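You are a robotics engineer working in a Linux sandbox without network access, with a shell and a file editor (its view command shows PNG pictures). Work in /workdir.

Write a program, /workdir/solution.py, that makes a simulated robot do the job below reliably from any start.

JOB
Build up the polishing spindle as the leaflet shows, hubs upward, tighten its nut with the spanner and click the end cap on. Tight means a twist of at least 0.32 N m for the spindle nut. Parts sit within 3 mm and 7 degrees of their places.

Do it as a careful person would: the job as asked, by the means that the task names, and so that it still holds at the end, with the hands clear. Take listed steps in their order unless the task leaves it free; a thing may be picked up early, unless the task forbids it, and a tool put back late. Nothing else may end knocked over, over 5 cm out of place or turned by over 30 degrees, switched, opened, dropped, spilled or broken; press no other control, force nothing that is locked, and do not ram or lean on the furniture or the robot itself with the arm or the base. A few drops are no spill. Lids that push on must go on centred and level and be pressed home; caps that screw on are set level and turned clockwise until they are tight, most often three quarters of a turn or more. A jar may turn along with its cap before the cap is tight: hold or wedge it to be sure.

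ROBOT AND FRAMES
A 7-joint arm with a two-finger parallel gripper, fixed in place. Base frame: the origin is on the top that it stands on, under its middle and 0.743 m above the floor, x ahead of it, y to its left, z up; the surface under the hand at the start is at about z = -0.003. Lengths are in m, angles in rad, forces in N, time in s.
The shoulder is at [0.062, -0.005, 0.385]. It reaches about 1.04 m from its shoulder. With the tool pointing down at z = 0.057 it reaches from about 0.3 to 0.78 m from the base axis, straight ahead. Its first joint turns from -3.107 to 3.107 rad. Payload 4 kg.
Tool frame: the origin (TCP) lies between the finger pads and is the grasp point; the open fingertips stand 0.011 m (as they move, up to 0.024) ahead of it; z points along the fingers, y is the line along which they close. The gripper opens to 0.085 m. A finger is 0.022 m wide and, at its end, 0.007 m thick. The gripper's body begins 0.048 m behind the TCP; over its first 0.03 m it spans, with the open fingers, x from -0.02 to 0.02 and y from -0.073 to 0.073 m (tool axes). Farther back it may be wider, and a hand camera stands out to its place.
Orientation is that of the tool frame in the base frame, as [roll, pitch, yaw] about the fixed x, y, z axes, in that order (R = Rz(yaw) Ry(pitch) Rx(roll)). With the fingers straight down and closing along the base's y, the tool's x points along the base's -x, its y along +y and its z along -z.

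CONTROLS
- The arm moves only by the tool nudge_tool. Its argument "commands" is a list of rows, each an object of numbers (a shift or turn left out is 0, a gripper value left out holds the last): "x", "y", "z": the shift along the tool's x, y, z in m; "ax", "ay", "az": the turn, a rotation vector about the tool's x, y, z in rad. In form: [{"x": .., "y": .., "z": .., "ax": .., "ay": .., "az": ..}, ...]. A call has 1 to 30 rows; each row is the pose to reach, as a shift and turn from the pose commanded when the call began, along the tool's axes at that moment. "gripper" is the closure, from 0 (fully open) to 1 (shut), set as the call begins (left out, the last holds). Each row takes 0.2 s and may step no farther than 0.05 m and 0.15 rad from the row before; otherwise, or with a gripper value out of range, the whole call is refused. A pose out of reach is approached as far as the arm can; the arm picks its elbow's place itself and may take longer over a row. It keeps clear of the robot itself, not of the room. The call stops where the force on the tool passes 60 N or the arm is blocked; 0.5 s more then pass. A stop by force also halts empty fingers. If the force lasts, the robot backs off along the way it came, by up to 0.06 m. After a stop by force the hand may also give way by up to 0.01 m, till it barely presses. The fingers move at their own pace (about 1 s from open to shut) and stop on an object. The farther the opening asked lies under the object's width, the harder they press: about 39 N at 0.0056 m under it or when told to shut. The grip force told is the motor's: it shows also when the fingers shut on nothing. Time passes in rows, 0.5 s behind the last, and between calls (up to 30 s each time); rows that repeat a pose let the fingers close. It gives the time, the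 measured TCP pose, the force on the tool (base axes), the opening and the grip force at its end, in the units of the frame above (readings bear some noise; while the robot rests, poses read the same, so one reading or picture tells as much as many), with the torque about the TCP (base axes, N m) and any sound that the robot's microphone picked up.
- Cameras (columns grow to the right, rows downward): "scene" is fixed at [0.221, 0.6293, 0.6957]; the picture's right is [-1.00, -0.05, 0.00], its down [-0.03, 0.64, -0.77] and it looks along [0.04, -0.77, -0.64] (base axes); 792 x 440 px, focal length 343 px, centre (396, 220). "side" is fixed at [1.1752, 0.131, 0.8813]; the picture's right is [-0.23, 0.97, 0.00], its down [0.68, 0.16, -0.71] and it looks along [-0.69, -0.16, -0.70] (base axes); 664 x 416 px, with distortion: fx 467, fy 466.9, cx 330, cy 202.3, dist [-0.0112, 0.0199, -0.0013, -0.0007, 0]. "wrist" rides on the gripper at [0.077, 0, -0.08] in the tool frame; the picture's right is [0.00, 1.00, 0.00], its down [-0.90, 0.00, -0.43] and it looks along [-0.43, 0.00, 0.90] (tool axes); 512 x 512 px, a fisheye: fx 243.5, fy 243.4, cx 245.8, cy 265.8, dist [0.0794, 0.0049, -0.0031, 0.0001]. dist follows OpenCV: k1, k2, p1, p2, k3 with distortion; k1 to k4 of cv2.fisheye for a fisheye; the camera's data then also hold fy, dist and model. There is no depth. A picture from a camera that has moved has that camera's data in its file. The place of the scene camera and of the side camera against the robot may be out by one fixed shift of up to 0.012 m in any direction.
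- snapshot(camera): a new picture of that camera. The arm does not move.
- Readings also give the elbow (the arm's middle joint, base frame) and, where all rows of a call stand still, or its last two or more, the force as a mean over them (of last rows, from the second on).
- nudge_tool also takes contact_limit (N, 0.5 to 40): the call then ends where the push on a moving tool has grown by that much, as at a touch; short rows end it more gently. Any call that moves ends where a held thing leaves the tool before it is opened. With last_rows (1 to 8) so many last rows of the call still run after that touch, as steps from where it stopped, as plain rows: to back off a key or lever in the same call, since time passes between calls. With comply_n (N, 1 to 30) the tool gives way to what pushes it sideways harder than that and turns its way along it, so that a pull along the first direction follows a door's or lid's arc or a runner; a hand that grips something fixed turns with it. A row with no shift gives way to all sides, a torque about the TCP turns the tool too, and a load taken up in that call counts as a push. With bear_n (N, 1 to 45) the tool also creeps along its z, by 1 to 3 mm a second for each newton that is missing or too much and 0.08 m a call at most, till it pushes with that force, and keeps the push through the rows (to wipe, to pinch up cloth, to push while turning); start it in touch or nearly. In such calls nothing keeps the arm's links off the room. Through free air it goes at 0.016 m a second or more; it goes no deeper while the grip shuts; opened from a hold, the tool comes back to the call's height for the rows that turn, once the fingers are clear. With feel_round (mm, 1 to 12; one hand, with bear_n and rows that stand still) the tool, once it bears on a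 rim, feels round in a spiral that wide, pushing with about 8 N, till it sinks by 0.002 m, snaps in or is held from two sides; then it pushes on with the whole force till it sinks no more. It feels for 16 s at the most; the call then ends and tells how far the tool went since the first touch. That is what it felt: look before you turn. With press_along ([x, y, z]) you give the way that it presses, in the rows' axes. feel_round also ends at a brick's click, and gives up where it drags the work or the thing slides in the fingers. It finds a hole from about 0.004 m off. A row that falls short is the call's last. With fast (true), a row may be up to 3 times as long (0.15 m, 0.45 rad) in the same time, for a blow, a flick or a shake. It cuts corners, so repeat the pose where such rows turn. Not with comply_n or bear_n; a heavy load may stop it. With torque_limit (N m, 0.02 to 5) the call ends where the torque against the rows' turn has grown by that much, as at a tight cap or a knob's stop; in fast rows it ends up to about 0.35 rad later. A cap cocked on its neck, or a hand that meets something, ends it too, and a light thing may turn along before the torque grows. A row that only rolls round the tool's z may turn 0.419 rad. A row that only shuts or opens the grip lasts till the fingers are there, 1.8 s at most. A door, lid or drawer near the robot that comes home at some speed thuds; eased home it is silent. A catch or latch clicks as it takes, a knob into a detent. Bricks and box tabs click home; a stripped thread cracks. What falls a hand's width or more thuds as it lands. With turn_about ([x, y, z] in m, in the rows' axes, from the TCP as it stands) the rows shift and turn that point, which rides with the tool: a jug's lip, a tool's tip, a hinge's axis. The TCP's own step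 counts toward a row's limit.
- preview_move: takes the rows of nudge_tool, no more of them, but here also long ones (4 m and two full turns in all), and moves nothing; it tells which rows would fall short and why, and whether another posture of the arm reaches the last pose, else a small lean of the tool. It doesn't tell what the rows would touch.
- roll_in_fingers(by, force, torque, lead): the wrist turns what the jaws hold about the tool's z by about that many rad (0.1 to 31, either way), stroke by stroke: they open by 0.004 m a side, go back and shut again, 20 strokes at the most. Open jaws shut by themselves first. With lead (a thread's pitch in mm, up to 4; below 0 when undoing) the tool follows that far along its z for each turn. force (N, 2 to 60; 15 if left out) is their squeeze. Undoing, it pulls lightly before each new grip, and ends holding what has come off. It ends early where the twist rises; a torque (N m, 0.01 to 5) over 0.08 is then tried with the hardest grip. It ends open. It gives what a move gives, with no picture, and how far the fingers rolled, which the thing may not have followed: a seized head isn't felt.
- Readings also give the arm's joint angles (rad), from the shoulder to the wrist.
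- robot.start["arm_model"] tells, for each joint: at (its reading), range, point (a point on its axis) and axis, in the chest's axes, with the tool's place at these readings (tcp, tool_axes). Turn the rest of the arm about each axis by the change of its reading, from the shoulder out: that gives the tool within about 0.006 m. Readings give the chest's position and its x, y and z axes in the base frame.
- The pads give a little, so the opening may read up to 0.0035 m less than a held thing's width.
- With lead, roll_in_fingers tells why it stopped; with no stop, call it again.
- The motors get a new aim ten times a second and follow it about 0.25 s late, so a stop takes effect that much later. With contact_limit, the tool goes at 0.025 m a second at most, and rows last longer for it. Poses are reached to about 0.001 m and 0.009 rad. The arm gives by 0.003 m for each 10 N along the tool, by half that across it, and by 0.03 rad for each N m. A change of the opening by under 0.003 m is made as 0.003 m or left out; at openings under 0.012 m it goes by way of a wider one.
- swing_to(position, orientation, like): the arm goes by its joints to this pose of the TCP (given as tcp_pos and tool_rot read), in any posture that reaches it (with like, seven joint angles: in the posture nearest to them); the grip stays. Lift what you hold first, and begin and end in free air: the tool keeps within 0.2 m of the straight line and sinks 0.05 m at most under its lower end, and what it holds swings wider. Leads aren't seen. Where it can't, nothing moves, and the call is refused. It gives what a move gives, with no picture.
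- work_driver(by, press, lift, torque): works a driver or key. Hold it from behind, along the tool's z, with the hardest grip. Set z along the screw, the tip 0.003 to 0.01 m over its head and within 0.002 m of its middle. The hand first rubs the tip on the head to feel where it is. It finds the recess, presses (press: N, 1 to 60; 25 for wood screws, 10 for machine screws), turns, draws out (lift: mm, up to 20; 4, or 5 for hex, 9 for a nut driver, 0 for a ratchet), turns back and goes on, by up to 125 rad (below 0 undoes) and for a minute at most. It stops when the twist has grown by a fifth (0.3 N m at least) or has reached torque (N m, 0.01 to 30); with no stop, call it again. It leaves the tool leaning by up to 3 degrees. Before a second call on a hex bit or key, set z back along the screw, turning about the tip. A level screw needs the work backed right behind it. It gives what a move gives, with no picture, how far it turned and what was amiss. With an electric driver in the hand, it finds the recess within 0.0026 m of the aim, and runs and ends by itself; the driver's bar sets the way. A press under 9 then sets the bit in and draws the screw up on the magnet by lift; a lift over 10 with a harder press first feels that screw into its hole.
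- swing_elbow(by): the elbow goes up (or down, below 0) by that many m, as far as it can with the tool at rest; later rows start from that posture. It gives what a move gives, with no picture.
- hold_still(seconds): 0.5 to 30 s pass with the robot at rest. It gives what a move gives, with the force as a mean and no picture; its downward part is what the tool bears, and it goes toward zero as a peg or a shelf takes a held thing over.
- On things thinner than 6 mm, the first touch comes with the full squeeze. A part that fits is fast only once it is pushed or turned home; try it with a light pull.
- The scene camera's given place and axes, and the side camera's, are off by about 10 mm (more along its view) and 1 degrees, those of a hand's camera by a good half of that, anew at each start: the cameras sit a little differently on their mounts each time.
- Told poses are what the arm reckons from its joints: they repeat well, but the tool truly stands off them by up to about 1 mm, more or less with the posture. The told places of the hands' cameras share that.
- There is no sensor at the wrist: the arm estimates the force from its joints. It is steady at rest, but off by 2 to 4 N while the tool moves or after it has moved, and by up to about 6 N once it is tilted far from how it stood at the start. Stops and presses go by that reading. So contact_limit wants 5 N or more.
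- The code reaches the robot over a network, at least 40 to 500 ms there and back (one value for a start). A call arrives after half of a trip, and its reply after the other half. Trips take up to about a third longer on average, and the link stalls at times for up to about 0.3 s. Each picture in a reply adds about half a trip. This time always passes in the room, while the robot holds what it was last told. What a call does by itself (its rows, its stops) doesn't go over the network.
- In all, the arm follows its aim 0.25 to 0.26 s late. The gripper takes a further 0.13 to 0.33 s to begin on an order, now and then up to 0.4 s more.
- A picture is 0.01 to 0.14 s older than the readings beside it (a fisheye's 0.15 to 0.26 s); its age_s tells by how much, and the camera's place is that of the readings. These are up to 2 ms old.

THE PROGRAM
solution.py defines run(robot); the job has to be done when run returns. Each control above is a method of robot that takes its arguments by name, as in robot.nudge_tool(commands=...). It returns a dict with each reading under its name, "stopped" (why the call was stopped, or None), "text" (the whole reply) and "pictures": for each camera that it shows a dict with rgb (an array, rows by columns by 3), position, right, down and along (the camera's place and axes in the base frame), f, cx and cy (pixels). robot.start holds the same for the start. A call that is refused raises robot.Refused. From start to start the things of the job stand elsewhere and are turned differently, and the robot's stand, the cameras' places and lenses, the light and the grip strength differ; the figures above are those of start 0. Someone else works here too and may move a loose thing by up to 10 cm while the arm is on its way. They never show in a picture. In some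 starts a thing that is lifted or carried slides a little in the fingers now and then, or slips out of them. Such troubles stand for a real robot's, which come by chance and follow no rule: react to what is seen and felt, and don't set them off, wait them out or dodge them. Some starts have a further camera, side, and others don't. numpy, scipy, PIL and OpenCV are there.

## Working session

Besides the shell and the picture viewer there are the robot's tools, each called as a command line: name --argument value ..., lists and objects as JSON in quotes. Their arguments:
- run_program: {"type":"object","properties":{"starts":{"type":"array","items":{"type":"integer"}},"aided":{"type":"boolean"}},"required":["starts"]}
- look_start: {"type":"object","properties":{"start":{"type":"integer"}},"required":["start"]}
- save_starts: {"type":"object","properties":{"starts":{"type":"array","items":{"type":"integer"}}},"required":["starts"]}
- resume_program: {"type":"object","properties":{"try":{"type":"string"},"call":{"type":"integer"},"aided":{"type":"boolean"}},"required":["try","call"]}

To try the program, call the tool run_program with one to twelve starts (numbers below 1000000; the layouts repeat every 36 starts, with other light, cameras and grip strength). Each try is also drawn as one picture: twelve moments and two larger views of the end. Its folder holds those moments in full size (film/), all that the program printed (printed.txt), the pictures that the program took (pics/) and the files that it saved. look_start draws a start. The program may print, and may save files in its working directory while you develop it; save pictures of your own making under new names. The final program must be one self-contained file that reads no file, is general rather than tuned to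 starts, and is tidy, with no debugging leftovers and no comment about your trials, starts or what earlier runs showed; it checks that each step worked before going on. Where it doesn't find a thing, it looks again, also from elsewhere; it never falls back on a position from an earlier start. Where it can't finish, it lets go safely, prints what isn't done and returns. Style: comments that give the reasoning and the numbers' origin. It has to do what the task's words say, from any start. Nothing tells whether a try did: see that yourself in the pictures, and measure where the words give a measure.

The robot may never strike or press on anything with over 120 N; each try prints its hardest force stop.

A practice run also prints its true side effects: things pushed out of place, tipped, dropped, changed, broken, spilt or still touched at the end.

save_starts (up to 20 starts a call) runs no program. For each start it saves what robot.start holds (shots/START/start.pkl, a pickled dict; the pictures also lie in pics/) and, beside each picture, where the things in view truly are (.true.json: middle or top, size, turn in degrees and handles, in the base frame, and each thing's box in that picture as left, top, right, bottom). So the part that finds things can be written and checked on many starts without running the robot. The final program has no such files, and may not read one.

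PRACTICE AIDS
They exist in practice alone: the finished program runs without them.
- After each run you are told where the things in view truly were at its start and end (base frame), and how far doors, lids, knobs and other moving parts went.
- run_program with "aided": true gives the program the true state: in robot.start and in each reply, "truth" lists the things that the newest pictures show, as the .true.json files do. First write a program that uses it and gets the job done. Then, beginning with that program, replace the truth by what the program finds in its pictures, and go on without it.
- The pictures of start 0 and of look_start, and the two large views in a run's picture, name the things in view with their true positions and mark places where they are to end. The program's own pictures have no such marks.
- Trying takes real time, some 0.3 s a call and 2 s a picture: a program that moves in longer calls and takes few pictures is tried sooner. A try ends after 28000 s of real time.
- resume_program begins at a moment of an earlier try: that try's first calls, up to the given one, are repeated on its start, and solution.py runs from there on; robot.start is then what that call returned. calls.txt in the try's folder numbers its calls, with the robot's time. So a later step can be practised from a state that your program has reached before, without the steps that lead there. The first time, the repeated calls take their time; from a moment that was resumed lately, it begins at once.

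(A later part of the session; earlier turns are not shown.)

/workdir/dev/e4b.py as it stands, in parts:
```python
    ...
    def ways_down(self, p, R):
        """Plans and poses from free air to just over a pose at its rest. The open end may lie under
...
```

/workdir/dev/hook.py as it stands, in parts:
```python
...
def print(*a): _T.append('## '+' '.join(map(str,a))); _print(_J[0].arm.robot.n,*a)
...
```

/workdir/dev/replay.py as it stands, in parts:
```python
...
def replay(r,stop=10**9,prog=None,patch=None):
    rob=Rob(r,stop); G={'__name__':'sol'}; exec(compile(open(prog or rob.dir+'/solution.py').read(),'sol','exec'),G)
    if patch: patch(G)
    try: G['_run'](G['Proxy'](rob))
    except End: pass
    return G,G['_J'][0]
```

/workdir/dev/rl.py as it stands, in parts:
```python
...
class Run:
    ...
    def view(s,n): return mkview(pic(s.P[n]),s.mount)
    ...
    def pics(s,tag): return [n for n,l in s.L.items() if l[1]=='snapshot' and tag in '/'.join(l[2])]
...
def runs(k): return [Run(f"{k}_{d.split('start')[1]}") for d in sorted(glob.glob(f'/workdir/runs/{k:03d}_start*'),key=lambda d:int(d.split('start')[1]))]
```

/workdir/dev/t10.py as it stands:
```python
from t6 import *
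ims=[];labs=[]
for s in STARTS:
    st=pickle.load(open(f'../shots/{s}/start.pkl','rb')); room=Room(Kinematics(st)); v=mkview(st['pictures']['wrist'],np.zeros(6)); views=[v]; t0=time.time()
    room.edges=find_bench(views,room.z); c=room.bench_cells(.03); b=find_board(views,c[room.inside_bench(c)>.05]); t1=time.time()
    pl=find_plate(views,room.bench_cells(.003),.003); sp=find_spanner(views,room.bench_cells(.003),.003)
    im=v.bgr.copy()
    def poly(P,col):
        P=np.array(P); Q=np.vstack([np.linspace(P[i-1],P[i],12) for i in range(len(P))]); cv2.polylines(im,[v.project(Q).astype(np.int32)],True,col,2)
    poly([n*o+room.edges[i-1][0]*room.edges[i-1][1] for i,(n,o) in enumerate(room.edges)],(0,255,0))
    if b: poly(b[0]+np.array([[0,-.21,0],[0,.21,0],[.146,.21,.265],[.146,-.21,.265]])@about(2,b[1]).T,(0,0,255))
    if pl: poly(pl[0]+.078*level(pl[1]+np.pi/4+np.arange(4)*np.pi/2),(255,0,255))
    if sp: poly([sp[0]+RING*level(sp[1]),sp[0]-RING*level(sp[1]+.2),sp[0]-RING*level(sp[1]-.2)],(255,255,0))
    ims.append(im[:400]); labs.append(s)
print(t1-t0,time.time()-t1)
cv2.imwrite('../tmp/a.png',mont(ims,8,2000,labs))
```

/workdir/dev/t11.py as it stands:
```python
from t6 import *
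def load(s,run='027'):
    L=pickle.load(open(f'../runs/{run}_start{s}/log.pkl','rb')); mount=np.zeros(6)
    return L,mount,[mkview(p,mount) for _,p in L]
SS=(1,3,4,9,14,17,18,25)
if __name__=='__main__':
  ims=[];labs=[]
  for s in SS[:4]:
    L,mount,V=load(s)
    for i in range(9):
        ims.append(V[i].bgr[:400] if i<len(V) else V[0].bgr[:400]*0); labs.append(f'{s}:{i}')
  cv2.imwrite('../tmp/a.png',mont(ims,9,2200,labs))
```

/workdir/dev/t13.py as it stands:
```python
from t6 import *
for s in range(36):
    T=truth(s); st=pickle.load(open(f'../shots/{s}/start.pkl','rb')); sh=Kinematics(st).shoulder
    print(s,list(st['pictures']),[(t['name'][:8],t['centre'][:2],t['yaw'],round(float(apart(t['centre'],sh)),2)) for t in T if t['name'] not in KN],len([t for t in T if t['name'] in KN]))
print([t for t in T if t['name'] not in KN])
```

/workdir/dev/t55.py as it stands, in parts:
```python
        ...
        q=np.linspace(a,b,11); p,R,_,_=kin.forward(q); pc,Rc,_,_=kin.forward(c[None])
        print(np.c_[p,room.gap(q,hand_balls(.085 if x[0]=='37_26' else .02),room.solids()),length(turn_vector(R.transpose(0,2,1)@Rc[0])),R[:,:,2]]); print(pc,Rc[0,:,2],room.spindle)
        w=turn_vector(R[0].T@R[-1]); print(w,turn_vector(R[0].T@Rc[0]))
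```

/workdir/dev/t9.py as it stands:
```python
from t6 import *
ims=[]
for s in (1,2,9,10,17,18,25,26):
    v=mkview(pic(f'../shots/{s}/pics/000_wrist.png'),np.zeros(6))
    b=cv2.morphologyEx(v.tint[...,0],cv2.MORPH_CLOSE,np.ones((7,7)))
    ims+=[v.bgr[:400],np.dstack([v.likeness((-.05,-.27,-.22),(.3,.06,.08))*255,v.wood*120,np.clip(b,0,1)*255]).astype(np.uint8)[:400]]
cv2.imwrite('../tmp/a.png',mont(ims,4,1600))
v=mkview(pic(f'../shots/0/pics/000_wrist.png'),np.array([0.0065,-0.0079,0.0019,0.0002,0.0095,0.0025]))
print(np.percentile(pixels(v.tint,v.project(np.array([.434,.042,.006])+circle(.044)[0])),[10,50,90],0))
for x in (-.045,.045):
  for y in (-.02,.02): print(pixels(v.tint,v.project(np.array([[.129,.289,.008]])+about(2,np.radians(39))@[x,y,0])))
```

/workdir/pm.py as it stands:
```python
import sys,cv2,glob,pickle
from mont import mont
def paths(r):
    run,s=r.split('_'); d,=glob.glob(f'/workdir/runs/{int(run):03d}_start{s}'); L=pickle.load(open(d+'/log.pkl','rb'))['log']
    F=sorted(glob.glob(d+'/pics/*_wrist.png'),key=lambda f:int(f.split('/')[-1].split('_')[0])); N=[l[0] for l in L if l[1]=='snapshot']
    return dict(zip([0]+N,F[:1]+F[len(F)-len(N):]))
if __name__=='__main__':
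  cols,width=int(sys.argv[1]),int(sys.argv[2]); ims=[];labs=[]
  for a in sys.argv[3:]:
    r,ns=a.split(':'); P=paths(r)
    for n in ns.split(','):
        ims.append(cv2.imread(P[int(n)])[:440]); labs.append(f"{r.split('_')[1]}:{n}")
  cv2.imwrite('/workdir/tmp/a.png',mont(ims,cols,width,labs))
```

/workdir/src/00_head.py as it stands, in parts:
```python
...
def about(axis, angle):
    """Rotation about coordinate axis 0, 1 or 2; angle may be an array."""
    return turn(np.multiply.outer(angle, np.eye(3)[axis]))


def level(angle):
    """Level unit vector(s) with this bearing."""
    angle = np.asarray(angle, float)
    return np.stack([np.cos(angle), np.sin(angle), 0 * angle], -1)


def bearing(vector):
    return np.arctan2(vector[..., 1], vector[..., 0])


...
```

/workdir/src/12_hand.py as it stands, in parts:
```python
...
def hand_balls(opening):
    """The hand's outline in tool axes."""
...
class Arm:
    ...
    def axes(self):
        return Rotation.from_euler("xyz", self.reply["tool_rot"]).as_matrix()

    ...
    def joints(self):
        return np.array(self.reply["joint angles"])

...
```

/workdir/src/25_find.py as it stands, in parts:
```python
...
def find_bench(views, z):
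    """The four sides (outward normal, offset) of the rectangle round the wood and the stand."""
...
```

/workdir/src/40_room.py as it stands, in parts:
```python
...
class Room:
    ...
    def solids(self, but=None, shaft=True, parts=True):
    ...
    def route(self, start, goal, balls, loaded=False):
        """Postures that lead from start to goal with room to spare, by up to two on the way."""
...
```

```bash
cd /workdir; cat mk.sh dev/hook.py dev/rl.py dev/replay.py dev/ed.py dev/t50.py; ls; ls runs | tail -20
```

```text
#!/bin/sh
cd /workdir; cat src/*.py "$@" > solution.py; python -m py_compile solution.py


# ======== development hook
import pickle,sys,time,traceback
np.set_printoptions(suppress=True,precision=4,linewidth=250)
_T=[]; _L=[]; _J=[]
def _f(x,n=1,k=1): return '['+' '.join('%.*f'%(n,v*k) for v in np.ravel(x))+']'
class Proxy:
    def __init__(s,r): s.r=r; s.start=r.start; s.Refused=r.Refused; s.n=0; s.truth=None
    def __getattr__(s,name):
        def f(**k):
            st=[fr.name for fr in traceback.extract_stack()[:-1] if fr.name not in('w','call','through','line','<lambda>','persist','run','_run','<module>','main','_run_code','_run_module_as_main')][-4:]
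            r=getattr(s.r,name)(**k); s.n+=1; s.truth=r.get('truth') if name=='snapshot' else s.truth
            _L.append((s.n,name,st,{a:b for a,b in r.items() if a!='pictures'},k))
            if name=='swing_to' and not r['stopped'] and np.abs(np.array(k['like'])-r['joint angles']).max()>.15: _T.append(f"# OTHER POSTURE {_f(k['like'],2)} {r['joint angles']}")
            if name=='snapshot': _T.append(f"{s.n} PIC {'/'.join(st)}")
            elif name!='hold_still':
                ex=[l[:90] for l in r['text'].split('\n') if l.startswith('heard') or 'out of reach' in l or l.startswith('fingers rolled')]
                _T.append(f"{s.n} {r['t']:.0f} {'/'.join(st)} {_f(r['tcp_pos'],1,1e3)} F{_f(r['wrist_force'],0)} o{r['opening']*1e3:.1f} {(r['stopped'] or '')[:45]} {' '.join(ex)}")
            return r
        return f
def _wrap(cls,name,show):
    g=getattr(cls,name)
    def w(self,*a,**k):
        t=time.time(); r=g(self,*a,**k)
        try: _T.append(f'# {name} '+str(show(self,r,*a)))
        except Exception as e: _T.append(f'# {name} ?? {e!r}')
        return r
    setattr(cls,name,w)
def _tr(o,name,near):
    T=[t for t in (o.arm.robot.truth or []) if t['name']==name]
    return min(T,key=lambda t:length(np.array(t['centre'])-near)) if T else None
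def _carry(f,r,*a):
    t=_tr(f,f.held.kind.name,f.underside)
    return f"{f.held.kind.name} off{_f(f.held.offset,1,1e3)}"+(f" err{_f(f.underside-at_height(t['centre'],t['foot_top_z'][0]),1,1e3)} tilt {t['tilt']}" if t else '')
def _sp(s,r,*a):
    t=_tr(s,'spanner',s.arm.place); m=s.arm.place+s.arm.axes@s.middle; ax=s.arm.axes@s.axes
    return f"slot{_f((s.slot-s.pivot)@s.axes,1,1e3)} side {s.side} pitch {np.degrees(np.arcsin(ax[2,0])):.1f} yaw {np.degrees(bearing(-ax[:,0])):.1f} "+(f"true yaw {t['yaw']} tilt {t['tilt']} dc{_f((t['centre']-m)@ax,1,1e3)} ft{_f(t['foot_top_z']-m[2],1,1e3)}" if t else '')
def _cal(e,r,*a):
    pickle.dump((e.mount,e.room),open('room.pkl','wb')) if 0 else pickle.dump(_state(),open('room.pkl','wb'))
    return f"{_f(e.mount,1,1e3)} sp{_f(e.room.spindle,1,1e3)} parts {len(e.room.parts)} {e.room.spanner}"
def _state():
    j=_J[0]; r=j.room
    return dict(n=j.arm.robot.n,mount=j.eyes.mount.copy(),joints=j.arm.joints,parts=[(p.kind.name,p.place,p.angle,p.score,p.grain) for p in r.parts],stack=[k.name for k in r.stack],spanner=r.spanner and tuple(r.spanner),**{k:getattr(r,k) for k in('z','spindle','plate_angle','board','walls','edges')})
_S=[]
_wrap(Eyes,'calibrate',_cal)
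_wrap(Eyes,'top_of_stack',lambda e,r,v,k:(k.name,r))
_wrap(Eyes,'find_spanner',lambda e,r:e.room.spanner)
_wrap(Fitter,'carry',_carry)
_wrap(Fitter,'pick',lambda f,r,p,l:f"{p.kind.name} at{_f(p.place,0,1e3)} off{_f(f.held.offset,1,1e3)} lean {f.held.lean}")
_wrap(Fitter,'lower_onto_spindle',lambda f,r,seat:f"{f.held.kind.name} {_f(f.underside-at_height(f.room.spindle,seat),1,1e3)} sp{_f(f.room.spindle,1,1e3)}")
_wrap(Tightener,'face_nut',lambda s,r:f"{(np.degrees(s.corner)+30)%60:.1f} {(_tr(s,'spindle nut',s.nut_top) or {}).get('yaw',0)%60} {_f((s.nut_top-s.room.spindle)@about(2,s.corner),1,1e3)} pull {r}")
_wrap(Tightener,'follow_slot',_sp)
_wrap(Tightener,'twist',lambda s,r:(round(r,2),s.arm.reply['ft_torque'][2]))
_wrap(Job,'persist',lambda j,r,name,*a:(_S.append(_state()),name,r,j.arm.robot.n)[1:])
_wrap(Job,'__init__',lambda j,r,*a:_J.append(j))
_print=print
def print(*a): _T.append('## '+' '.join(map(str,a))); _print(_J[0].arm.robot.n,*a)
_run=run
def run(robot):
    try: _run(Proxy(robot))
    finally:
        open('trace.txt','w').write('\n'.join(_T)+'\n'); pickle.dump(dict(log=_L,states=_S,start={k:v for k,v in robot.start.items() if k!='pictures'}),open('log.pkl','wb'))
from t15 import *
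from pm import paths
class Run:
    def __init__(s,r):
        run,n=r.split('_'); s.dir=f'/workdir/runs/{int(run):03d}_start{n}'; s.P=paths(r); D=pickle.load(open(s.dir+'/log.pkl','rb')); s.L={l[0]:l for l in D['log']}; s.S=D['states']; s.start=D['start']; s.mount=s.S[-1]['mount']; s.z=s.S[-1]['z']; s.name=r
    def view(s,n): return mkview(pic(s.P[n]),s.mount)
    def truth(s,n,name): return [t for t in s.L[n][3].get('truth',[]) if name in t['name']]
    def pics(s,tag): return [n for n,l in s.L.items() if l[1]=='snapshot' and tag in '/'.join(l[2])]
    def room(s,k):
        st=s.S[k]; r=Room(Kinematics(s.start))
        for a in ('z','spindle','plate_angle','board','walls','edges'): setattr(r,a,st[a])
        r.parts=[Part(KN[p[0]],*p[1:]) for p in st['parts']]; r.stack=[KN[k] for k in st['stack']]; r.spanner=st['spanner'] and Spanner(*st['spanner'][:2],*[1]*(len(Spanner._fields)-2)); return r
def runs(k): return [Run(f"{k}_{d.split('start')[1]}") for d in sorted(glob.glob(f'/workdir/runs/{k:03d}_start*'),key=lambda d:int(d.split('start')[1]))]
# replay(run) -> module namespace and a robot that serves the logged replies
import sys,pickle,json,cv2,os,numpy as np
sys.path.insert(0,'/workdir')
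from pm import paths
class End(BaseException): pass
class Rob:
    class Refused(Exception): pass
    def __init__(s,r,stop):
        run,n=r.split('_'); s.dir=f'/workdir/runs/{int(run):03d}_start{n}'; D=pickle.load(open(s.dir+'/log.pkl','rb')); s.L=D['log']; s.P=paths(r); s.i=0; s.stop=stop
        s.start=dict(D['start'],pictures=s.pic(0))
    def pic(s,n):
        d=json.load(open(s.P[n][:-4]+'.json')); d['rgb']=cv2.imread(s.P[n])[...,::-1].copy(); return {'wrist':d}
    def __getattr__(s,name):
        def f(**k):
            if s.i>=min(len(s.L),s.stop): raise End()
            n,nm,st,r,kk=s.L[s.i]
            if name=='swing_to' and (nm!=name or np.abs(np.array(k['position'])-kk['position']).max()>.003): raise s.Refused('replay')
            if nm!=name: print('diverged at',n,nm,name); raise End()
            s.i+=1; return dict(r,pictures=s.pic(n)) if name=='snapshot' else r
        return f
def replay(r,stop=10**9,prog=None,patch=None):
    rob=Rob(r,stop); G={'__name__':'sol'}; exec(compile(open(prog or rob.dir+'/solution.py').read(),'sol','exec'),G)
    if patch: patch(G)
    try: G['_run'](G['Proxy'](rob))
    except End: pass
    return G,G['_J'][0]
def sub(f,a,b):
    import glob
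    f,=glob.glob('/workdir/src/%s*'%f); s=open(f).read(); assert s.count(a)==1,(f,a,s.count(a)); open(f,'w').write(s.replace(a,b))
from rl import *
import sys
def test(r,ns):
    for n in ns:
        v=r.view(n); s=find_spanner(v,r.z); t=r.truth(n,'spanner'); t=[x for x in t if x['name']=='spanner']
        yield n,s,t
r=Run('36_19'); r.mount=Run('35_19').mount; r.z=Run('35_19').z
for n,s,t in test(r,[712,715,718,727,754,825,838,845,864]): print(n,s,t and t[0]['centre'])
__pycache__
dev
mk.sh
mont.py
pics
pm.py
runs
shots
sm.py
solution.py
src
start0
tab.py
tmp
tr.py
035_start21
035_start22
035_start23
035_start24
035_start25
036_start19
037_start19
037_start22
037_start26
037_start27
037_start28
037_start29
037_start3
037_start30
037_start31
037_start32
037_start33
037_start34
038_start26
039_start26
```

```bash
cd /workdir; ls runs/037_start26 runs/037_start19; cat runs/037_start26/printed.txt | tail -20; cat sm.py | head -40; cat dev/t15.py | head -30
```

```text
runs/037_start19:
calls.txt
film
film.png
log.pkl
pics
printed.txt
room.pkl
solution.py
trace.txt

runs/037_start26:
calls.txt
film
film.png
log.pkl
pics
printed.txt
room.pkl
solution.py
trace.txt
180 Trying to put on the brush wheel (step 8): it slipped out of the fingers.
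396 Trying to tighten the nut and put the spanner back: the spanner is not where it was seen.
476 Trying to tighten the nut and put the spanner back: there is no clear way for the arm.
476 Trying to tighten the nut and put the spanner back: there is no clear way for the arm.
476 Trying to tighten the nut and put the spanner back: there is no clear way for the arm.
476 Trying to tighten the nut and put the spanner back: there is no clear way for the arm.
476 Trying to tighten the nut and put the spanner back: there is no clear way for the arm.
476 Trying to tighten the nut and put the spanner back: there is no clear way for the arm.
477 The hand stays where it is: it slipped out of the fingers.
477 Not done: tighten the nut and put the spanner back; put the spanner's rest back; set the cap on the tip; click the cap home.
# sm.py run : short summary of each try from logs
import sys,glob,pickle,re,numpy as np
for k in sys.argv[1:]:
  for d in sorted(glob.glob(f'/workdir/runs/{int(k):03d}_start*'),key=lambda d:int(d.split('start')[1])):
    T=open(d+'/trace.txt').read(); D=pickle.load(open(d+'/log.pkl','rb'))
    sp=[t for l in D['log'] if l[1]=='snapshot' for t in l[3].get('truth',[]) if t['name']=='spanner']
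    s=''
    if sp:
        c=np.array(sp[0]['centre']); rel=(sp[0]['yaw']-np.degrees(np.arctan2(c[1],c[0]-.06))+180)%360-180
        s=f"sp r{np.hypot(c[0]-.06,c[1]):.2f} rel{rel:.0f} end d{np.linalg.norm(c-sp[-1]['centre'])*1e3:.0f} a{(sp[-1]['yaw']-sp[0]['yaw']+180)%360-180:.0f}"
    print(d.split('/')[-1],s,'nut',re.findall(r'# face_nut (\S+ \S+)',T),'reach',T.count('out of reach'),'other',T.count('OTHER'),'heard',re.findall(r'heard: (\w+)',T),'maxF',max(round(float(np.linalg.norm(l[3].get('wrist_force',[0])))) for l in D['log']))
from t14 import *
def strip(v,c,ang,half=(.135,.05),step=.0005):
    x,y=np.meshgrid(np.arange(-half[0],half[0],step),np.arange(half[1],-half[1],-step)); P=c+np.dstack([x,y,0*x])@about(2,ang).T
    return cv2.remap(v.bgr,v.project(P).astype(np.float32),None,cv2.INTER_CUBIC)
if __name__=='__main__':
  ims=[];labs=[]
  for s in SS:
    L,a,room,e=world(s); T=[t for t in truth(s) if t['name'] in KN]; room.z=np.mean([t['foot_top_z'][0] for t in T]); e.calibrate(.0001)
    sp=[t for r,_ in L for t in r['truth'] if t['name']=='spanner'][0]; c=at_height(sp['centre'],room.z+SPANNER_HEIGHT); an=np.radians(sp['yaw'])+np.pi
    pickle.dump((e.mount,room),open(f'../tmp/room{s}.pkl','wb'))
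    for c,an in [(c,an)]+([room.spanner] if apart(c,room.spanner[0])>.03 else []):
        v=min((v for v in e.views if v.sees(c)[0]),key=lambda v:v.pixel_size(c)); ims.append(strip(v,c,an)); labs.append(f'{s} {v.pixel_size(c)*1e3:.1f}')
  cv2.imwrite('../tmp/a.png',mont(ims,3,1600,labs))
```

```bash
cd /workdir; grep -n "follow_slot\|face_nut\|##" runs/037_start26/trace.txt | grep -v PIC | grep "#" | cut -c1-200 | tail -40; sed -n '/^4[0-9][0-9] /p' runs/037_start26/trace.txt | grep -v "stroke \[" | cut -c1-150 | head -70
```

```text
187:## Trying to put on the brush wheel (step 8): it slipped out of the fingers.
412:## Trying to tighten the nut and put the spanner back: the spanner is not where it was seen.
447:# follow_slot slot[-94.3 -4.0 0.0] side 1 pitch 0.0 yaw 103.6 true yaw 105.0 tilt 2 dc[0.7 -0.7 -1.2] ft[-11.2 7.8]
450:# follow_slot slot[-95.7 -4.1 0.0] side 1 pitch 3.9 yaw 104.2 true yaw 105.0 tilt 1 dc[0.0 -0.7 -6.1] ft[-14.1 0.9]
453:# follow_slot slot[-95.7 -4.1 0.0] side 1 pitch 0.2 yaw 57.8 true yaw 59.0 tilt 5 dc[-0.3 -0.8 -6.8] ft[-22.8 9.2]
456:# follow_slot slot[-95.6 -4.1 0.0] side 1 pitch -0.1 yaw 57.8 true yaw 59.0 tilt 5 dc[-0.1 -0.6 -6.6] ft[-22.6 9.4]
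457:# face_nut 42.2 42.0 [-0.5 0.5 234.0] pull 0.7
541:# follow_slot slot[-97.0 -4.2 0.0] side 1 pitch 2.3 yaw 30.2 true yaw 31.0 tilt 3 dc[-0.8 -0.3 -8.1] ft[-21.1 3.9]
542:## Trying to tighten the nut and put the spanner back: there is no clear way for the arm.
543:## Trying to tighten the nut and put the spanner back: there is no clear way for the arm.
544:## Trying to tighten the nut and put the spanner back: there is no clear way for the arm.
545:## Trying to tighten the nut and put the spanner back: there is no clear way for the arm.
546:## Trying to tighten the nut and put the spanner back: there is no clear way for the arm.
547:## Trying to tighten the nut and put the spanner back: there is no clear way for the arm.
550:## The hand stays where it is: it slipped out of the fingers.
551:## Not done: tighten the nut and put the spanner back; put the spanner's rest back; set the cap on the tip; click the cap home.
400 935 look/travel/swing/swing_toward [230.3 35.9 147.0] F[0 1 -3] o85.2  
402 PIC find_spanner/sweep/look/picture
403 939 look/travel/swing/swing_toward [201.1 46.7 146.6] F[0 2 -1] o85.2  
405 PIC find_spanner/sweep/look/picture
406 944 take/bring_into_reach/slide_rest/jaws [201.2 46.8 146.6] F[0 2 -1] o36.0  
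407 948 slide_rest/travel/swing/swing_toward [225.8 -134.0 75.6] F[1 0 -1] o36.0  
409 PIC bring_into_reach/slide_rest/check_place/picture
410 950 tighten/take/bring_into_reach/slide_rest [216.0 -135.8 49.7] F[-1 0 -2] o36.0  
411 952 tighten/take/bring_into_reach/slide_rest [207.4 -137.5 23.2] F[0 -0 -1] o36.0  
412 954 take/bring_into_reach/slide_rest/jaws [207.4 -137.4 23.2] F[0 -0 -1] o12.0  
413 961 take/bring_into_reach/slide_rest/shift [206.7 -284.8 24.0] F[-0 -0 -2] o12.0  
414 966 take/bring_into_reach/slide_rest/shift [206.3 -396.8 24.2] F[0 2 -1] o12.0  
415 967 take/bring_into_reach/slide_rest/jaws [206.8 -397.7 25.3] F[0 1 -1] o36.0  
416 968 take/bring_into_reach/slide_rest/shift [225.7 -393.7 78.0] F[-1 0 -2] o36.0  
417 970 find_spanner/sweep/look/jaws [226.0 -393.9 78.2] F[-2 -0 -3] o85.2  
418 974 look/travel/swing/swing_toward [204.6 -316.0 200.4] F[0 1 -2] o85.2  
420 PIC find_spanner/sweep/look/picture
421 978 tighten/take/jaws [204.6 -316.0 200.1] F[0 1 -2] o36.0  
422 986 take/travel/swing/swing_toward [164.1 -355.5 77.2] F[-1 2 -2] o36.0  
424 PIC tighten/take/check_place/picture
425 988 tighten/take [166.4 -364.4 45.9] F[-1 3 -2] o35.5  
426 990 tighten/take [166.0 -364.2 27.8] F[-0 1 -2] o35.5  
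427 992 tighten/take/jaws [166.0 -364.2 27.9] F[0 1 -1] o18.4  
428 993 tighten/take [165.5 -363.8 48.2] F[-1 1 -4] o18.4  
429 994 tighten/take [201.3 -383.7 48.0] F[-0 3 -5] o18.4  
430 997 tighten/take [200.2 -383.9 188.3] F[-0 2 -3] o18.4  
431 1001 face_nut/travel/swing/swing_toward [354.7 -378.5 380.6] F[-0 1 -4] o18.4  
432 1006 face_nut/travel/swing/swing_toward [609.0 -142.0 304.3] F[-0 0 -3] o18.4  
434 PIC stroke/face_nut/follow_slot/picture
435 1010 tighten/stroke/face_nut [606.4 -138.7 256.0] F[0 0 -2] o18.0  
437 PIC stroke/face_nut/follow_slot/picture
438 1014 face_nut/travel/swing/swing_toward [492.7 -141.2 304.2] F[1 2 -4] o18.0  
440 PIC stroke/face_nut/follow_slot/picture
441 1017 tighten/stroke/face_nut [493.7 -136.2 255.8] F[-1 0 -3] o18.0  
443 PIC stroke/face_nut/follow_slot/picture
444 1020 tighten/stroke/engage [531.0 -135.1 243.4] F[-1 2 -3] o18.0  
445 1026 tighten/stroke/engage [499.2 -100.6 244.1] F[-0 2 -2] o18.0  
446 1030 tighten/stroke/engage [503.6 -95.1 243.9] F[-2 0 -3] o17.5  
476 PIC tighten/follow_slot/picture
477 1074 stand_clear [435.2 -96.6 184.1] F[-1 3 -1] o0.0 stopped in row 7: the held thing left the too 
```

```bash
cd /workdir; for d in runs/035_* runs/037_*; do echo $d $(grep "# follow_slot" $d/trace.txt | sed -E 's/.*pitch (\S+) .*tilt ([0-9]+) dc\[\S+ \S+ (\S+)\].*/(\1,\2,\3)/' | tr '\n' ' ' | cut -c1-260); done
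```

```text
runs/035_start12 (1.8,2,-1.0) (0.5,3,-0.8) (-2.2,4,-1.0) (0.8,2,-0.9) (-2.3,5,-1.2)
runs/035_start13 (0.9,2,0.2) (0.3,2,-0.4) (1.1,1,-0.5)
runs/035_start15 (1.0,2,-0.4) (0.0,2,-0.2) (0.5,1,0.1)
runs/035_start16 (0.6,2,-0.2) (-0.2,2,0.6) (-0.3,2,0.2)
runs/035_start18 (1.3,2,-0.6) (0.4,2,-0.7) (1.2,1,-0.4)
runs/035_start19
runs/035_start20 (1.1,2,-0.4) (0.1,2,-0.7) (-0.0,1,-0.0) (-0.2,1,-0.8) (-0.2,2,-0.3) (-0.5,2,-0.9) (-0.6,2,-0.8) (-0.4,2,-0.6) (0.1,2,-1.8)
runs/035_start21 (1.8,2,-1.5) (-0.1,2,-1.0) (1.3,0,-0.3)
runs/035_start22
runs/035_start23 (0.9,2,0.8) (-0.0,2,0.6) (0.1,2,0.1)
runs/035_start24 (1.4,1,0.3) (0.0,2,0.7) (-0.4,1,0.8)
runs/035_start25 (-0.0,2,-0.0) (0.9,2,-0.8) (0.4,0,-0.1)
runs/037_start19 (2.4,0,-3.3) (0.4,2,-3.5) (0.4,2,-3.8) (0.1,3,-3.3) (-0.4,3,-3.1) (0.1,2,-3.6) (2.2,2,-6.7) (-0.6,4,-6.5) (0.2,4,-7.3) (-0.5,5,-6.8) (-0.2,4,-6.4) (-0.2,4,-6.6) (0.1,4,-7.1) (-0.2,4,-7.2) (1.1,2,0.3) (0.2,2,0.5) (-0.4,1,-0.5) (0.3,1,0.0) (-0.4,1,0.1) (0.0,1,-0
runs/037_start22 (3.1,1,-4.3) (1.0,2,-4.0) (0.3,3,-4.1)
runs/037_start26 (0.0,2,-1.2) (3.9,1,-6.1) (0.2,5,-6.8) (-0.1,5,-6.6) (2.3,3,-8.1)
runs/037_start27 (1.5,2,-0.9) (0.3,2,-1.3) (-1.1,3,-0.5)
runs/037_start28 (0.6,1,-0.1) (-0.2,2,0.0) (0.2,1,-0.0) (0.1,1,-0.1) (1.1,0,0.4)
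runs/037_start29 (0.7,2,-0.6) (-0.0,2,-0.7) (1.2,0,-0.2)
runs/037_start3 (0.6,2,-0.2) (0.5,2,-0.2) (-1.0,2,-0.1) (1.2,2,-0.2) (-2.2,3,0.3)
runs/037_start30 (0.2,2,-2.3) (0.2,2,-1.9) (-0.7,2,-1.5)
runs/037_start31 (1.5,1,-0.8) (-0.2,2,0.3) (0.7,2,-1.8)
runs/037_start32 (1.2,2,-3.9) (2.1,2,-6.8) (0.0,4,-7.2) (0.4,4,-6.6) (1.6,3,-7.8)
runs/037_start33 (1.0,2,-1.0) (0.1,2,-0.1) (-0.1,2,-0.1) (-0.2,2,-0.3) (-2.3,4,-1.4)
runs/037_start34
```

```bash
cd /workdir/dev; cat > t60.py <<'E'
from replay import *
G,job=replay('37_26',476)
t,room,arm=job.tightener,job.room,job.arm
globals().update({k:G[k] for k in('about','level','hand_balls','length','UP')})
print(t.home,t.held,room.spanner)
R=about(2,t.home.way)@t.axes.T
for give in (0,.01,.02):
    p=t.home.middle+give*level(t.home.way)-R@t.middle
    plans,poses=t.ways_down(p,R); print(p,len(plans),[ (round(x.cost,2),round(x.gap,4)) for x in plans[:5]])
    balls=np.vstack([hand_balls(arm.opening),t.balls()])
    print(room.gap(arm.joints[None],balls,room.solids()))
    for pl in plans[:5]: print(room.route(arm.joints,pl.posture,balls,True))
print(room.edges,room.walls,room.board,room.spindle,arm.joints)
pickle.dump(dict(t={k:getattr(t,k) for k in('pivot','slot','axes','side')},home=tuple(t.home),q=arm.joints),open('../tmp/t60.pkl','wb'))
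E
time python t60.py 2>&1 | tail -40
```

```text
180 Trying to put on the brush wheel (step 8): it slipped out of the fingers.
396 Trying to tighten the nut and put the spanner back: the spanner is not where it was seen.
476 Trying to tighten the nut and put the spanner back: there is no clear way for the arm.
476 Trying to tighten the nut and put the spanner back: there is no clear way for the arm.
476 Trying to tighten the nut and put the spanner back: there is no clear way for the arm.
476 Trying to tighten the nut and put the spanner back: there is no clear way for the arm.
476 Trying to tighten the nut and put the spanner back: there is no clear way for the arm.
476 Trying to tighten the nut and put the spanner back: there is no clear way for the arm.
Spanner(middle=array([ 0.1649, -0.3602,  0.0099]), way=np.float64(1.7409659288643438), score=np.float64(0.3434673467367475)) True None
[ 0.1643 -0.3586  0.0277] 0 []
[0.0375]
[ 0.1626 -0.3487  0.0277] 0 []
[0.0375]
[ 0.1609 -0.3389  0.0277] 0 []
[0.0375]
[(array([0.0175, 0.9998, 0.    ]), np.float64(0.2305618555788368)), (array([-0.9998,  0.0175,  0.    ]), np.float64(0.13003080565264322)), (array([-0.0175, -0.9998,  0.    ]), np.float64(0.6011302855444446)), (array([ 0.9998, -0.0175,  0.    ]), np.float64(1.2699304916306775))] [(array([-0.0175, -0.9998,  0.    ]), np.float64(0.5611302855444446)), (array([ 0.9998, -0.0175,  0.    ]), np.float64(1.3499304916306776)), (array([-0.9998,  0.0175,  0.    ]), np.float64(0.2100308056526432))] (array([ 0.7295, -0.2472, -0.0046]), np.float64(4.62366922526503)) [ 0.5562 -0.0056 -0.0046] [-0.435  0.195  0.091  2.084 -0.513  0.75   1.419]
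real	1m19.481s
user	1m17.469s
sys	0m1.441s
```

```bash
cd /workdir; grep -H "" runs/02[0-9]*/printed.txt runs/03[0-7]*/printed.txt | grep -i "slip\|not on the" | cut -c1-150; for d in runs/02[0-9]* runs/03[0-7]*; do [ -f $d/trace.txt ] && grep -H "left the" $d/trace.txt | cut -c1-150; done
```

```text
runs/030_start0/printed.txt:243 Trying to put on the flange (step 11): it slipped out of the fingers.
runs/030_start6/printed.txt:427 Trying to tighten the nut and put the spanner back: it slipped out of the fingers.
runs/030_start8/printed.txt:57 Trying to put on the shaft collar (step 2): it slipped out of the fingers.
runs/030_start8/printed.txt:116 Trying to put on the felt wheel (step 4): it slipped out of the fingers.
runs/030_start8/printed.txt:171 Trying to put on the spacer (step 6): it slipped out of the fingers.
runs/030_start9/printed.txt:181 Trying to put on the brush wheel (step 8): it slipped out of the fingers.
runs/035_start13/printed.txt:102 Trying to put on the felt wheel (step 4): it slipped out of the fingers.
runs/035_start13/printed.txt:246 Trying to put on the spacer (step 10): it slipped out of the fingers.
runs/035_start13/printed.txt:360 Trying to run the nut down: it slipped out of the fingers.
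runs/035_start16/printed.txt:57 Trying to put on the shaft collar (step 2): it slipped out of the fingers.
runs/035_start18/printed.txt:95 Trying to put on the felt wheel (step 4): it slipped out of the fingers.
runs/035_start19/printed.txt:236 Trying to put on the flange (step 11): it slipped out of the fingers.
runs/035_start19/printed.txt:292 Trying to put on the flange (step 13): it slipped out of the fingers.
runs/035_start23/printed.txt:158 Trying to put on the flange (step 7): it slipped out of the fingers.
runs/035_start23/printed.txt:297 Trying to put on the flange (step 13): it slipped out of the fingers.
runs/036_start19/printed.txt:158 Trying to tighten the nut and put the spanner back: it slipped out of the fingers.
runs/036_start19/printed.txt:236 Trying to tighten the nut and put the spanner back: it slipped out of the fingers.
runs/036_start19/printed.txt:452 Trying to tighten the nut and put the spanner back: it slipped out of the fingers.
runs/036_start19/printed.txt:471 Trying to tighten the nut and put the spanner back: it slipped out of the fingers.
runs/036_start19/printed.txt:708 Trying to tighten the nut and put the spanner back: it slipped out of the fingers.
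runs/037_start19/printed.txt:561 Trying to tighten the nut and put the spanner back: it slipped out of the fingers.
runs/037_start19/printed.txt:966 Trying to tighten the nut and put the spanner back: it slipped out of the fingers.
runs/037_start22/printed.txt:329 Trying to run the nut down: it slipped out of the fingers.
runs/037_start22/printed.txt:398 Trying to tighten the nut and put the spanner back: it slipped out of the fingers.
runs/037_start26/printed.txt:180 Trying to put on the brush wheel (step 8): it slipped out of the fingers.
runs/037_start26/printed.txt:477 The hand stays where it is: it slipped out of the fingers.
runs/037_start30/printed.txt:63 Trying to put on the shaft collar (step 2): it slipped out of the fingers.
runs/037_start30/printed.txt:224 Trying to put on the flange (step 9): it slipped out of the fingers.
runs/037_start32/printed.txt:252 Trying to put on the flange (step 11): it slipped out of the fingers.
runs/037_start32/printed.txt:426 Trying to tighten the nut and put the spanner back: it slipped out of the fingers.
runs/030_start0/trace.txt:243 476 stack/take/pick [326.6 164.1 63.2] F[1 0 -2] o41.8 stopped in row 3: the held thing left the too 
runs/030_start6/trace.txt:427 964 tighten/take [249.4 291.0 115.7] F[-2 0 -2] o0.0 stopped in row 6: the held thing left the too 
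runs/030_start8/trace.txt:57 158 carry/travel/swing/swing [705.7 -196.3 99.1] F[4 -2 1] o28.3 the held thing left the tool; the commanded p 
runs/030_start8/trace.txt:116 270 lower_onto_spindle/carry/travel/swing [679.1 -330.2 100.0] F[-1 6 1] o29.7 the held thing left the tool; the command
runs/030_start8/trace.txt:171 373 stack/take/pick [562.5 -113.3 64.7] F[-0 1 3] o14.0 stopped in row 3: the held thing left the too 
runs/030_start9/trace.txt:181 388 lower_onto_spindle/carry/travel/swing [469.1 239.5 162.0] F[-3 -2 0] o30.5 the held thing left the tool; the command
runs/035_start13/trace.txt:102 269 stack/take/pick [824.8 -407.8 78.5] F[-2 2 -0] o29.5 stopped in row 3: the held thing left the too 
runs/035_start13/trace.txt:246 536 stack/take/set_down/carry [580.2 -331.4 59.4] F[-2 -1 1] o13.7 stopped in row 1: the held thing left the too 
runs/035_start13/trace.txt:360 738 run_nut_down/take/pick [401.9 -142.2 76.7] F[-2 0 1] o9.5 stopped in row 3: the held thing left the too 
runs/035_start16/trace.txt:57 162 stack/take/pick [657.5 -126.6 64.0] F[2 -3 1] o28.1 stopped in row 3: the held thing left the too 
runs/035_start18/trace.txt:95 213 stack/take/pick [927.3 247.1 80.5] F[-1 -0 1] o29.6 stopped in row 3: the held thing left the too 
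runs/035_start19/trace.txt:236 515 stack/take/pick [353.8 -146.7 64.9] F[0 -2 -1] o41.1 stopped in row 3: the held thing left the too 
runs/035_start19/trace.txt:292 615 carry/travel/swing/swing_toward [314.4 -49.4 83.2] F[-1 -2 -0] o40.8 the held thing left the tool; the commanded p 
runs/035_start23/trace.txt:158 338 carry/travel/swing/swing_toward [568.7 -19.0 251.0] F[1 -0 0] o42.1 the held thing left the tool; the commanded p h
runs/035_start23/trace.txt:297 549 stack/take/pick [318.8 182.6 68.0] F[1 -1 0] o41.3 stopped in row 3: the held thing left the too 
runs/036_start19/trace.txt:158 1142 face_nut/travel/swing/swing_toward [535.4 -230.8 274.0] F[1 2 2] o0.0 the held thing left the tool; the commanded 
runs/036_start19/trace.txt:236 1305 face_nut/travel/swing/swing_toward [712.8 -126.7 348.9] F[3 -2 2] o0.0 the held thing left the tool; the commanded
runs/036_start19/trace.txt:452 1706 face_nut/travel/swing/swing_toward [756.6 -0.0 378.2] F[2 1 1] o0.0 the held thing left the tool; the commanded p 
runs/036_start19/trace.txt:471 1748 tighten/take [723.8 -118.0 50.5] F[1 -0 1] o0.0 stopped in row 3: the held thing left the too 
runs/036_start19/trace.txt:708 2178 face_nut/travel/swing/swing_toward [625.1 80.4 285.0] F[0 -0 0] o0.0 the held thing left the tool; the commanded p
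runs/037_start19/trace.txt:561 1342 tighten/take [291.6 -172.2 47.7] F[0 -1 -2] o0.0 stopped in row 2: the held thing left the too 
runs/037_start19/trace.txt:966 2198 face_nut/travel/swing/swing_toward [642.6 -0.9 342.7] F[1 2 0] o0.0 the held thing left the tool; the commanded p 
runs/037_start22/trace.txt:329 632 carry/travel/swing/swing_toward [282.8 270.7 221.9] F[1 0 -1] o9.1 the held thing left the tool; the commanded p he
runs/037_start22/trace.txt:398 943 face_nut/travel/swing/swing_toward [537.0 361.9 283.8] F[1 2 2] o0.0 the held thing left the tool; the commanded p 
runs/037_start26/trace.txt:180 370 stack/take/pick [553.2 -133.3 82.5] F[0 1 -4] o28.1 stopped in row 3: the held thing left the too 
runs/037_start26/trace.txt:477 1074 stand_clear [435.2 -96.6 184.1] F[-1 3 -1] o0.0 stopped in row 7: the held thing left the too 
runs/037_start30/trace.txt:63 197 carry/travel/swing/swing_toward [474.3 -197.1 171.0] F[-2 -1 -7] o26.0 the held thing left the tool; the commanded p
runs/037_start30/trace.txt:224 494 carry/travel/swing/swing_toward [561.0 6.8 76.9] F[-1 -2 -6] o41.8 the held thing left the tool; the commanded p 
runs/037_start32/trace.txt:252 546 stack/take/pick [344.0 394.6 63.1] F[0 1 4] o42.0 stopped in row 3: the held thing left the too 
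runs/037_start32/trace.txt:426 1024 put_back/travel/swing/swing_toward [448.4 552.4 314.0] F[-2 2 -1] o0.0 the held thing left the tool; the commanded
```

```bash
cd /workdir; cp -r src /workdir/tmp/src_037; head -20 dev/t14.py; grep -n "exec\|import" dev/t13.py dev/t12.py 2>/dev/null | head; grep PIC runs/037_start34/trace.txt | head -14; cd dev; python - <<'E'
from rl import *
for r in runs(37)+runs(35):
    e=r.S[1]['edges'] if len(r.S)>1 else r.S[0]['edges']
    print(r.name,[(round(float(np.degrees(bearing(n)))),round(float(o),2)) for n,o in e], round(e[0][1]+e[2][1],2), round(e[1][1]+e[3][1],2))
E
```

```text
from t11 import *
class R:
    def __init__(s,st): s.start=st
def world(s,run='027'):
    L,mount,V=load(s,run); a=Arm(R(L[0][0])); room=Room(a.kin); e=Eyes(a,room); e.mount=mount; e.views=V
    return L,a,room,e
if __name__=='__main__':
  ims=[]
  for s in SS:
    L,a,room,e=world(s); t0=time.time(); T=[t for t in truth(s) if t['name'] in KN]; room.z=np.mean([t['foot_top_z'][0] for t in T])
    e.calibrate(.0001)
    sp=[t for r,_ in L for t in r['truth'] if t['name']=='spanner'][0]
    er=[(p.kind.name[:3],min(apart(t['centre'],p.place) for t in T if t['name']==p.kind.name)) for p in room.parts]
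    print(s,round(time.time()-t0,1),(e.mount*1e3).round(1),room.spindle,len(room.parts),[(n,round(d*1e3)) for n,d in er if d>.002],'minscore %.2f'%min(p.score for p in room.parts),'sp',((room.spanner[0]-sp['centre'])[:2]*1e3).round(),np.degrees(wrap(room.spanner[1]+np.pi-np.radians(sp['yaw']))).round())
    ed,b=room.board; u,w=np.meshgrid(np.linspace(.22,-.22,500),np.linspace(.28,-.01,380)); P=ed+np.dstack([w*BOARD_LEAN,u,w])@about(2,b).T
    n=about(2,b)@[-1,0,.55]; v=max(e.views,key=lambda v:(pixels(v.clear,v.project(P[::40,::40]))*((v.place-P[::40,::40])@n)/length(v.place-P[::40,::40])**2).mean())
    ims.append(cv2.remap(v.bgr,v.project(P).astype(np.float32),None,cv2.INTER_CUBIC))
  cv2.imwrite('../tmp/a.png',mont(ims,4,2000,SS))
dev/t13.py:1:from t6 import *
dev/t12.py:1:from t11 import *
3 PIC survey/add/look/picture
6 PIC survey/add/look/picture
9 PIC survey/add/look/picture
12 PIC survey/add/look/picture
15 PIC survey/add/look/picture
18 PIC survey/add/look/picture
22 PIC survey/add/look/picture
27 PIC survey/add/look/picture
30 PIC survey/add/look/picture
34 PIC survey/add/look/picture
47 PIC find_spanner/sweep/look/picture
51 PIC find_spanner/sweep/look/picture
56 PIC find_spanner/sweep/look/picture
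61 PIC find_spanner/sweep/look/picture
37_3 [(0, 1.26), (90, 0.69), (180, 0.11), (-90, 0.13)] 1.37 0.82
37_19 [(6, 1.18), (96, 0.12), (-174, 0.16), (-84, 0.7)] 1.34 0.82
37_22 [(2, 0.99), (92, 0.57), (-178, 0.33), (-88, 0.25)] 1.33 0.83
37_26 [(89, 0.23), (179, 0.13), (-91, 0.6), (-1, 1.27)] 0.83 1.4
37_27 [(41, 0.51), (131, 0.07), (-139, 0.33), (-49, 1.21)] 0.83 1.28
37_28 [(39, 0.53), (129, 0.1), (-141, 0.3), (-51, 1.05)] 0.83 1.14
37_29 [(85, 0.12), (175, 0.13), (-95, 0.71), (-5, 1.26)] 0.83 1.4
37_30 [(41, 0.53), (131, 0.07), (-139, 0.3), (-49, 1.06)] 0.83 1.13
37_31 [(85, 0.54), (175, 0.06), (-95, 0.28), (-5, 1.12)] 0.83 1.18
37_32 [(84, 0.55), (174, 0.19), (-96, 0.28), (-6, 1.14)] 0.83 1.33
37_33 [(88, 0.56), (178, 0.12), (-92, 0.27), (-2, 1.18)] 0.83 1.3
37_34 [(5, 1.02), (95, 0.57), (-175, 0.07), (-85, 0.27)] 1.1 0.83
35_12 [(46, 0.52), (136, 0.33), (-134, 0.3), (-44, 0.93)] 0.82 1.26
35_13 [(42, 0.51), (132, 0.17), (-138, 0.32), (-48, 1.14)] 0.83 1.31
35_15 [(88, 0.58), (178, 0.21), (-92, 0.24), (-2, 1.08)] 0.82 1.29
35_16 [(42, 0.56), (132, 0.17), (-138, 0.26), (-48, 1.08)] 0.82 1.24
35_18 [(86, 0.5), (176, 0.06), (-94, 0.32), (-4, 1.22)] 0.82 1.28
35_19 [(6, 1.18), (96, 0.12), (-174, 0.16), (-84, 0.7)] 1.34 0.82
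35_20 [(47, 0.55), (137, 0.34), (-133, 0.26), (-43, 1.0)] 0.81 1.33
35_21 [(7, 1.21), (97, 0.45), (-173, 0.17), (-83, 0.37)] 1.38 0.82
35_22 [(2, 0.99), (92, 0.57), (-178, 0.33), (-88, 0.25)] 1.33 0.83
35_23 [(46, 0.52), (136, 0.08), (-134, 0.3), (-44, 1.11)] 0.82 1.19
35_24 [(46, 0.53), (136, 0.09), (-134, 0.29), (-44, 1.01)] 0.82 1.1
35_25 [(44, 0.55), (134, 0.18), (-136, 0.28), (-46, 1.02)] 0.83 1.2
```

```bash
cd /workdir/dev; grep -n "exec\|^from\|^import" t11.py t6.py t10.py t9.py 2>/dev/null | head; python - <<'E'
from rl import *
for r in runs(37)+runs(35):
    V=[r.view(n) for n in [0]+r.pics('survey')]
    size=lambda e:sum(o for _,o in e)
    e=find_bench(V,r.z); out=[(round(e[0][1]+e[2][1],2), round(e[1][1]+e[3][1],2))]
    for n in r.pics('sweep')[:60]:
        v=r.view(n); f=find_bench(V+[v],r.z)
        if size(f)>size(e)+.03: V.append(v); e=f; out.append((n,round(e[0][1]+e[2][1],2), round(e[1][1]+e[3][1],2)))
    print(r.name,len(r.pics('sweep')),str(out).replace('np.float64',''))
E
```

```text
t11.py:1:from t6 import *
t6.py:1:from lib import *
t6.py:2:import collections
t10.py:1:from t6 import *
t9.py:1:from t6 import *
37_3 7 [((1.37), (0.82))]
37_19 10 [((1.34), (0.82))]
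37_22 6 [((1.33), (0.83))]
37_26 13 [((0.83), (1.4))]
37_27 3 [((0.83), (1.28)), (46, (0.83), (1.37))]
37_28 2 [((0.83), (1.14)), (50, (0.83), (1.27)), (351, (0.83), (1.32))]
37_29 5 [((0.83), (1.4))]
37_30 4 [((0.83), (1.13)), (50, (0.83), (1.21))]
37_31 3 [((0.83), (1.18)), (48, (0.83), (1.29))]
37_32 246 [((0.83), (1.33)), (512, (0.86), (1.36))]
37_33 3 [((0.83), (1.3)), (49, (0.83), (1.34))]
37_34 167 [((1.1), (0.83)), (68, (1.32), (0.84)), (158, (1.35), (0.84)), (277, (1.36), (0.86))]
35_12 2 [((0.82), (1.26))]
35_13 5 [((0.83), (1.31))]
35_15 2 [((0.82), (1.29))]
35_16 3 [((0.82), (1.24)), (46, (0.82), (1.32))]
35_18 3 [((0.82), (1.28)), (44, (0.83), (1.36))]
35_19 9 [((1.34), (0.82))]
35_20 5 [((0.81), (1.33))]
35_21 2 [((1.38), (0.82))]
35_22 1 [((1.33), (0.83))]
35_23 6 [((0.82), (1.19)), (45, (0.82), (1.34))]
35_24 6 [((0.82), (1.1)), (58, (0.82), (1.31))]
35_25 8 [((0.83), (1.2)), (43, (0.83), (1.33))]
```

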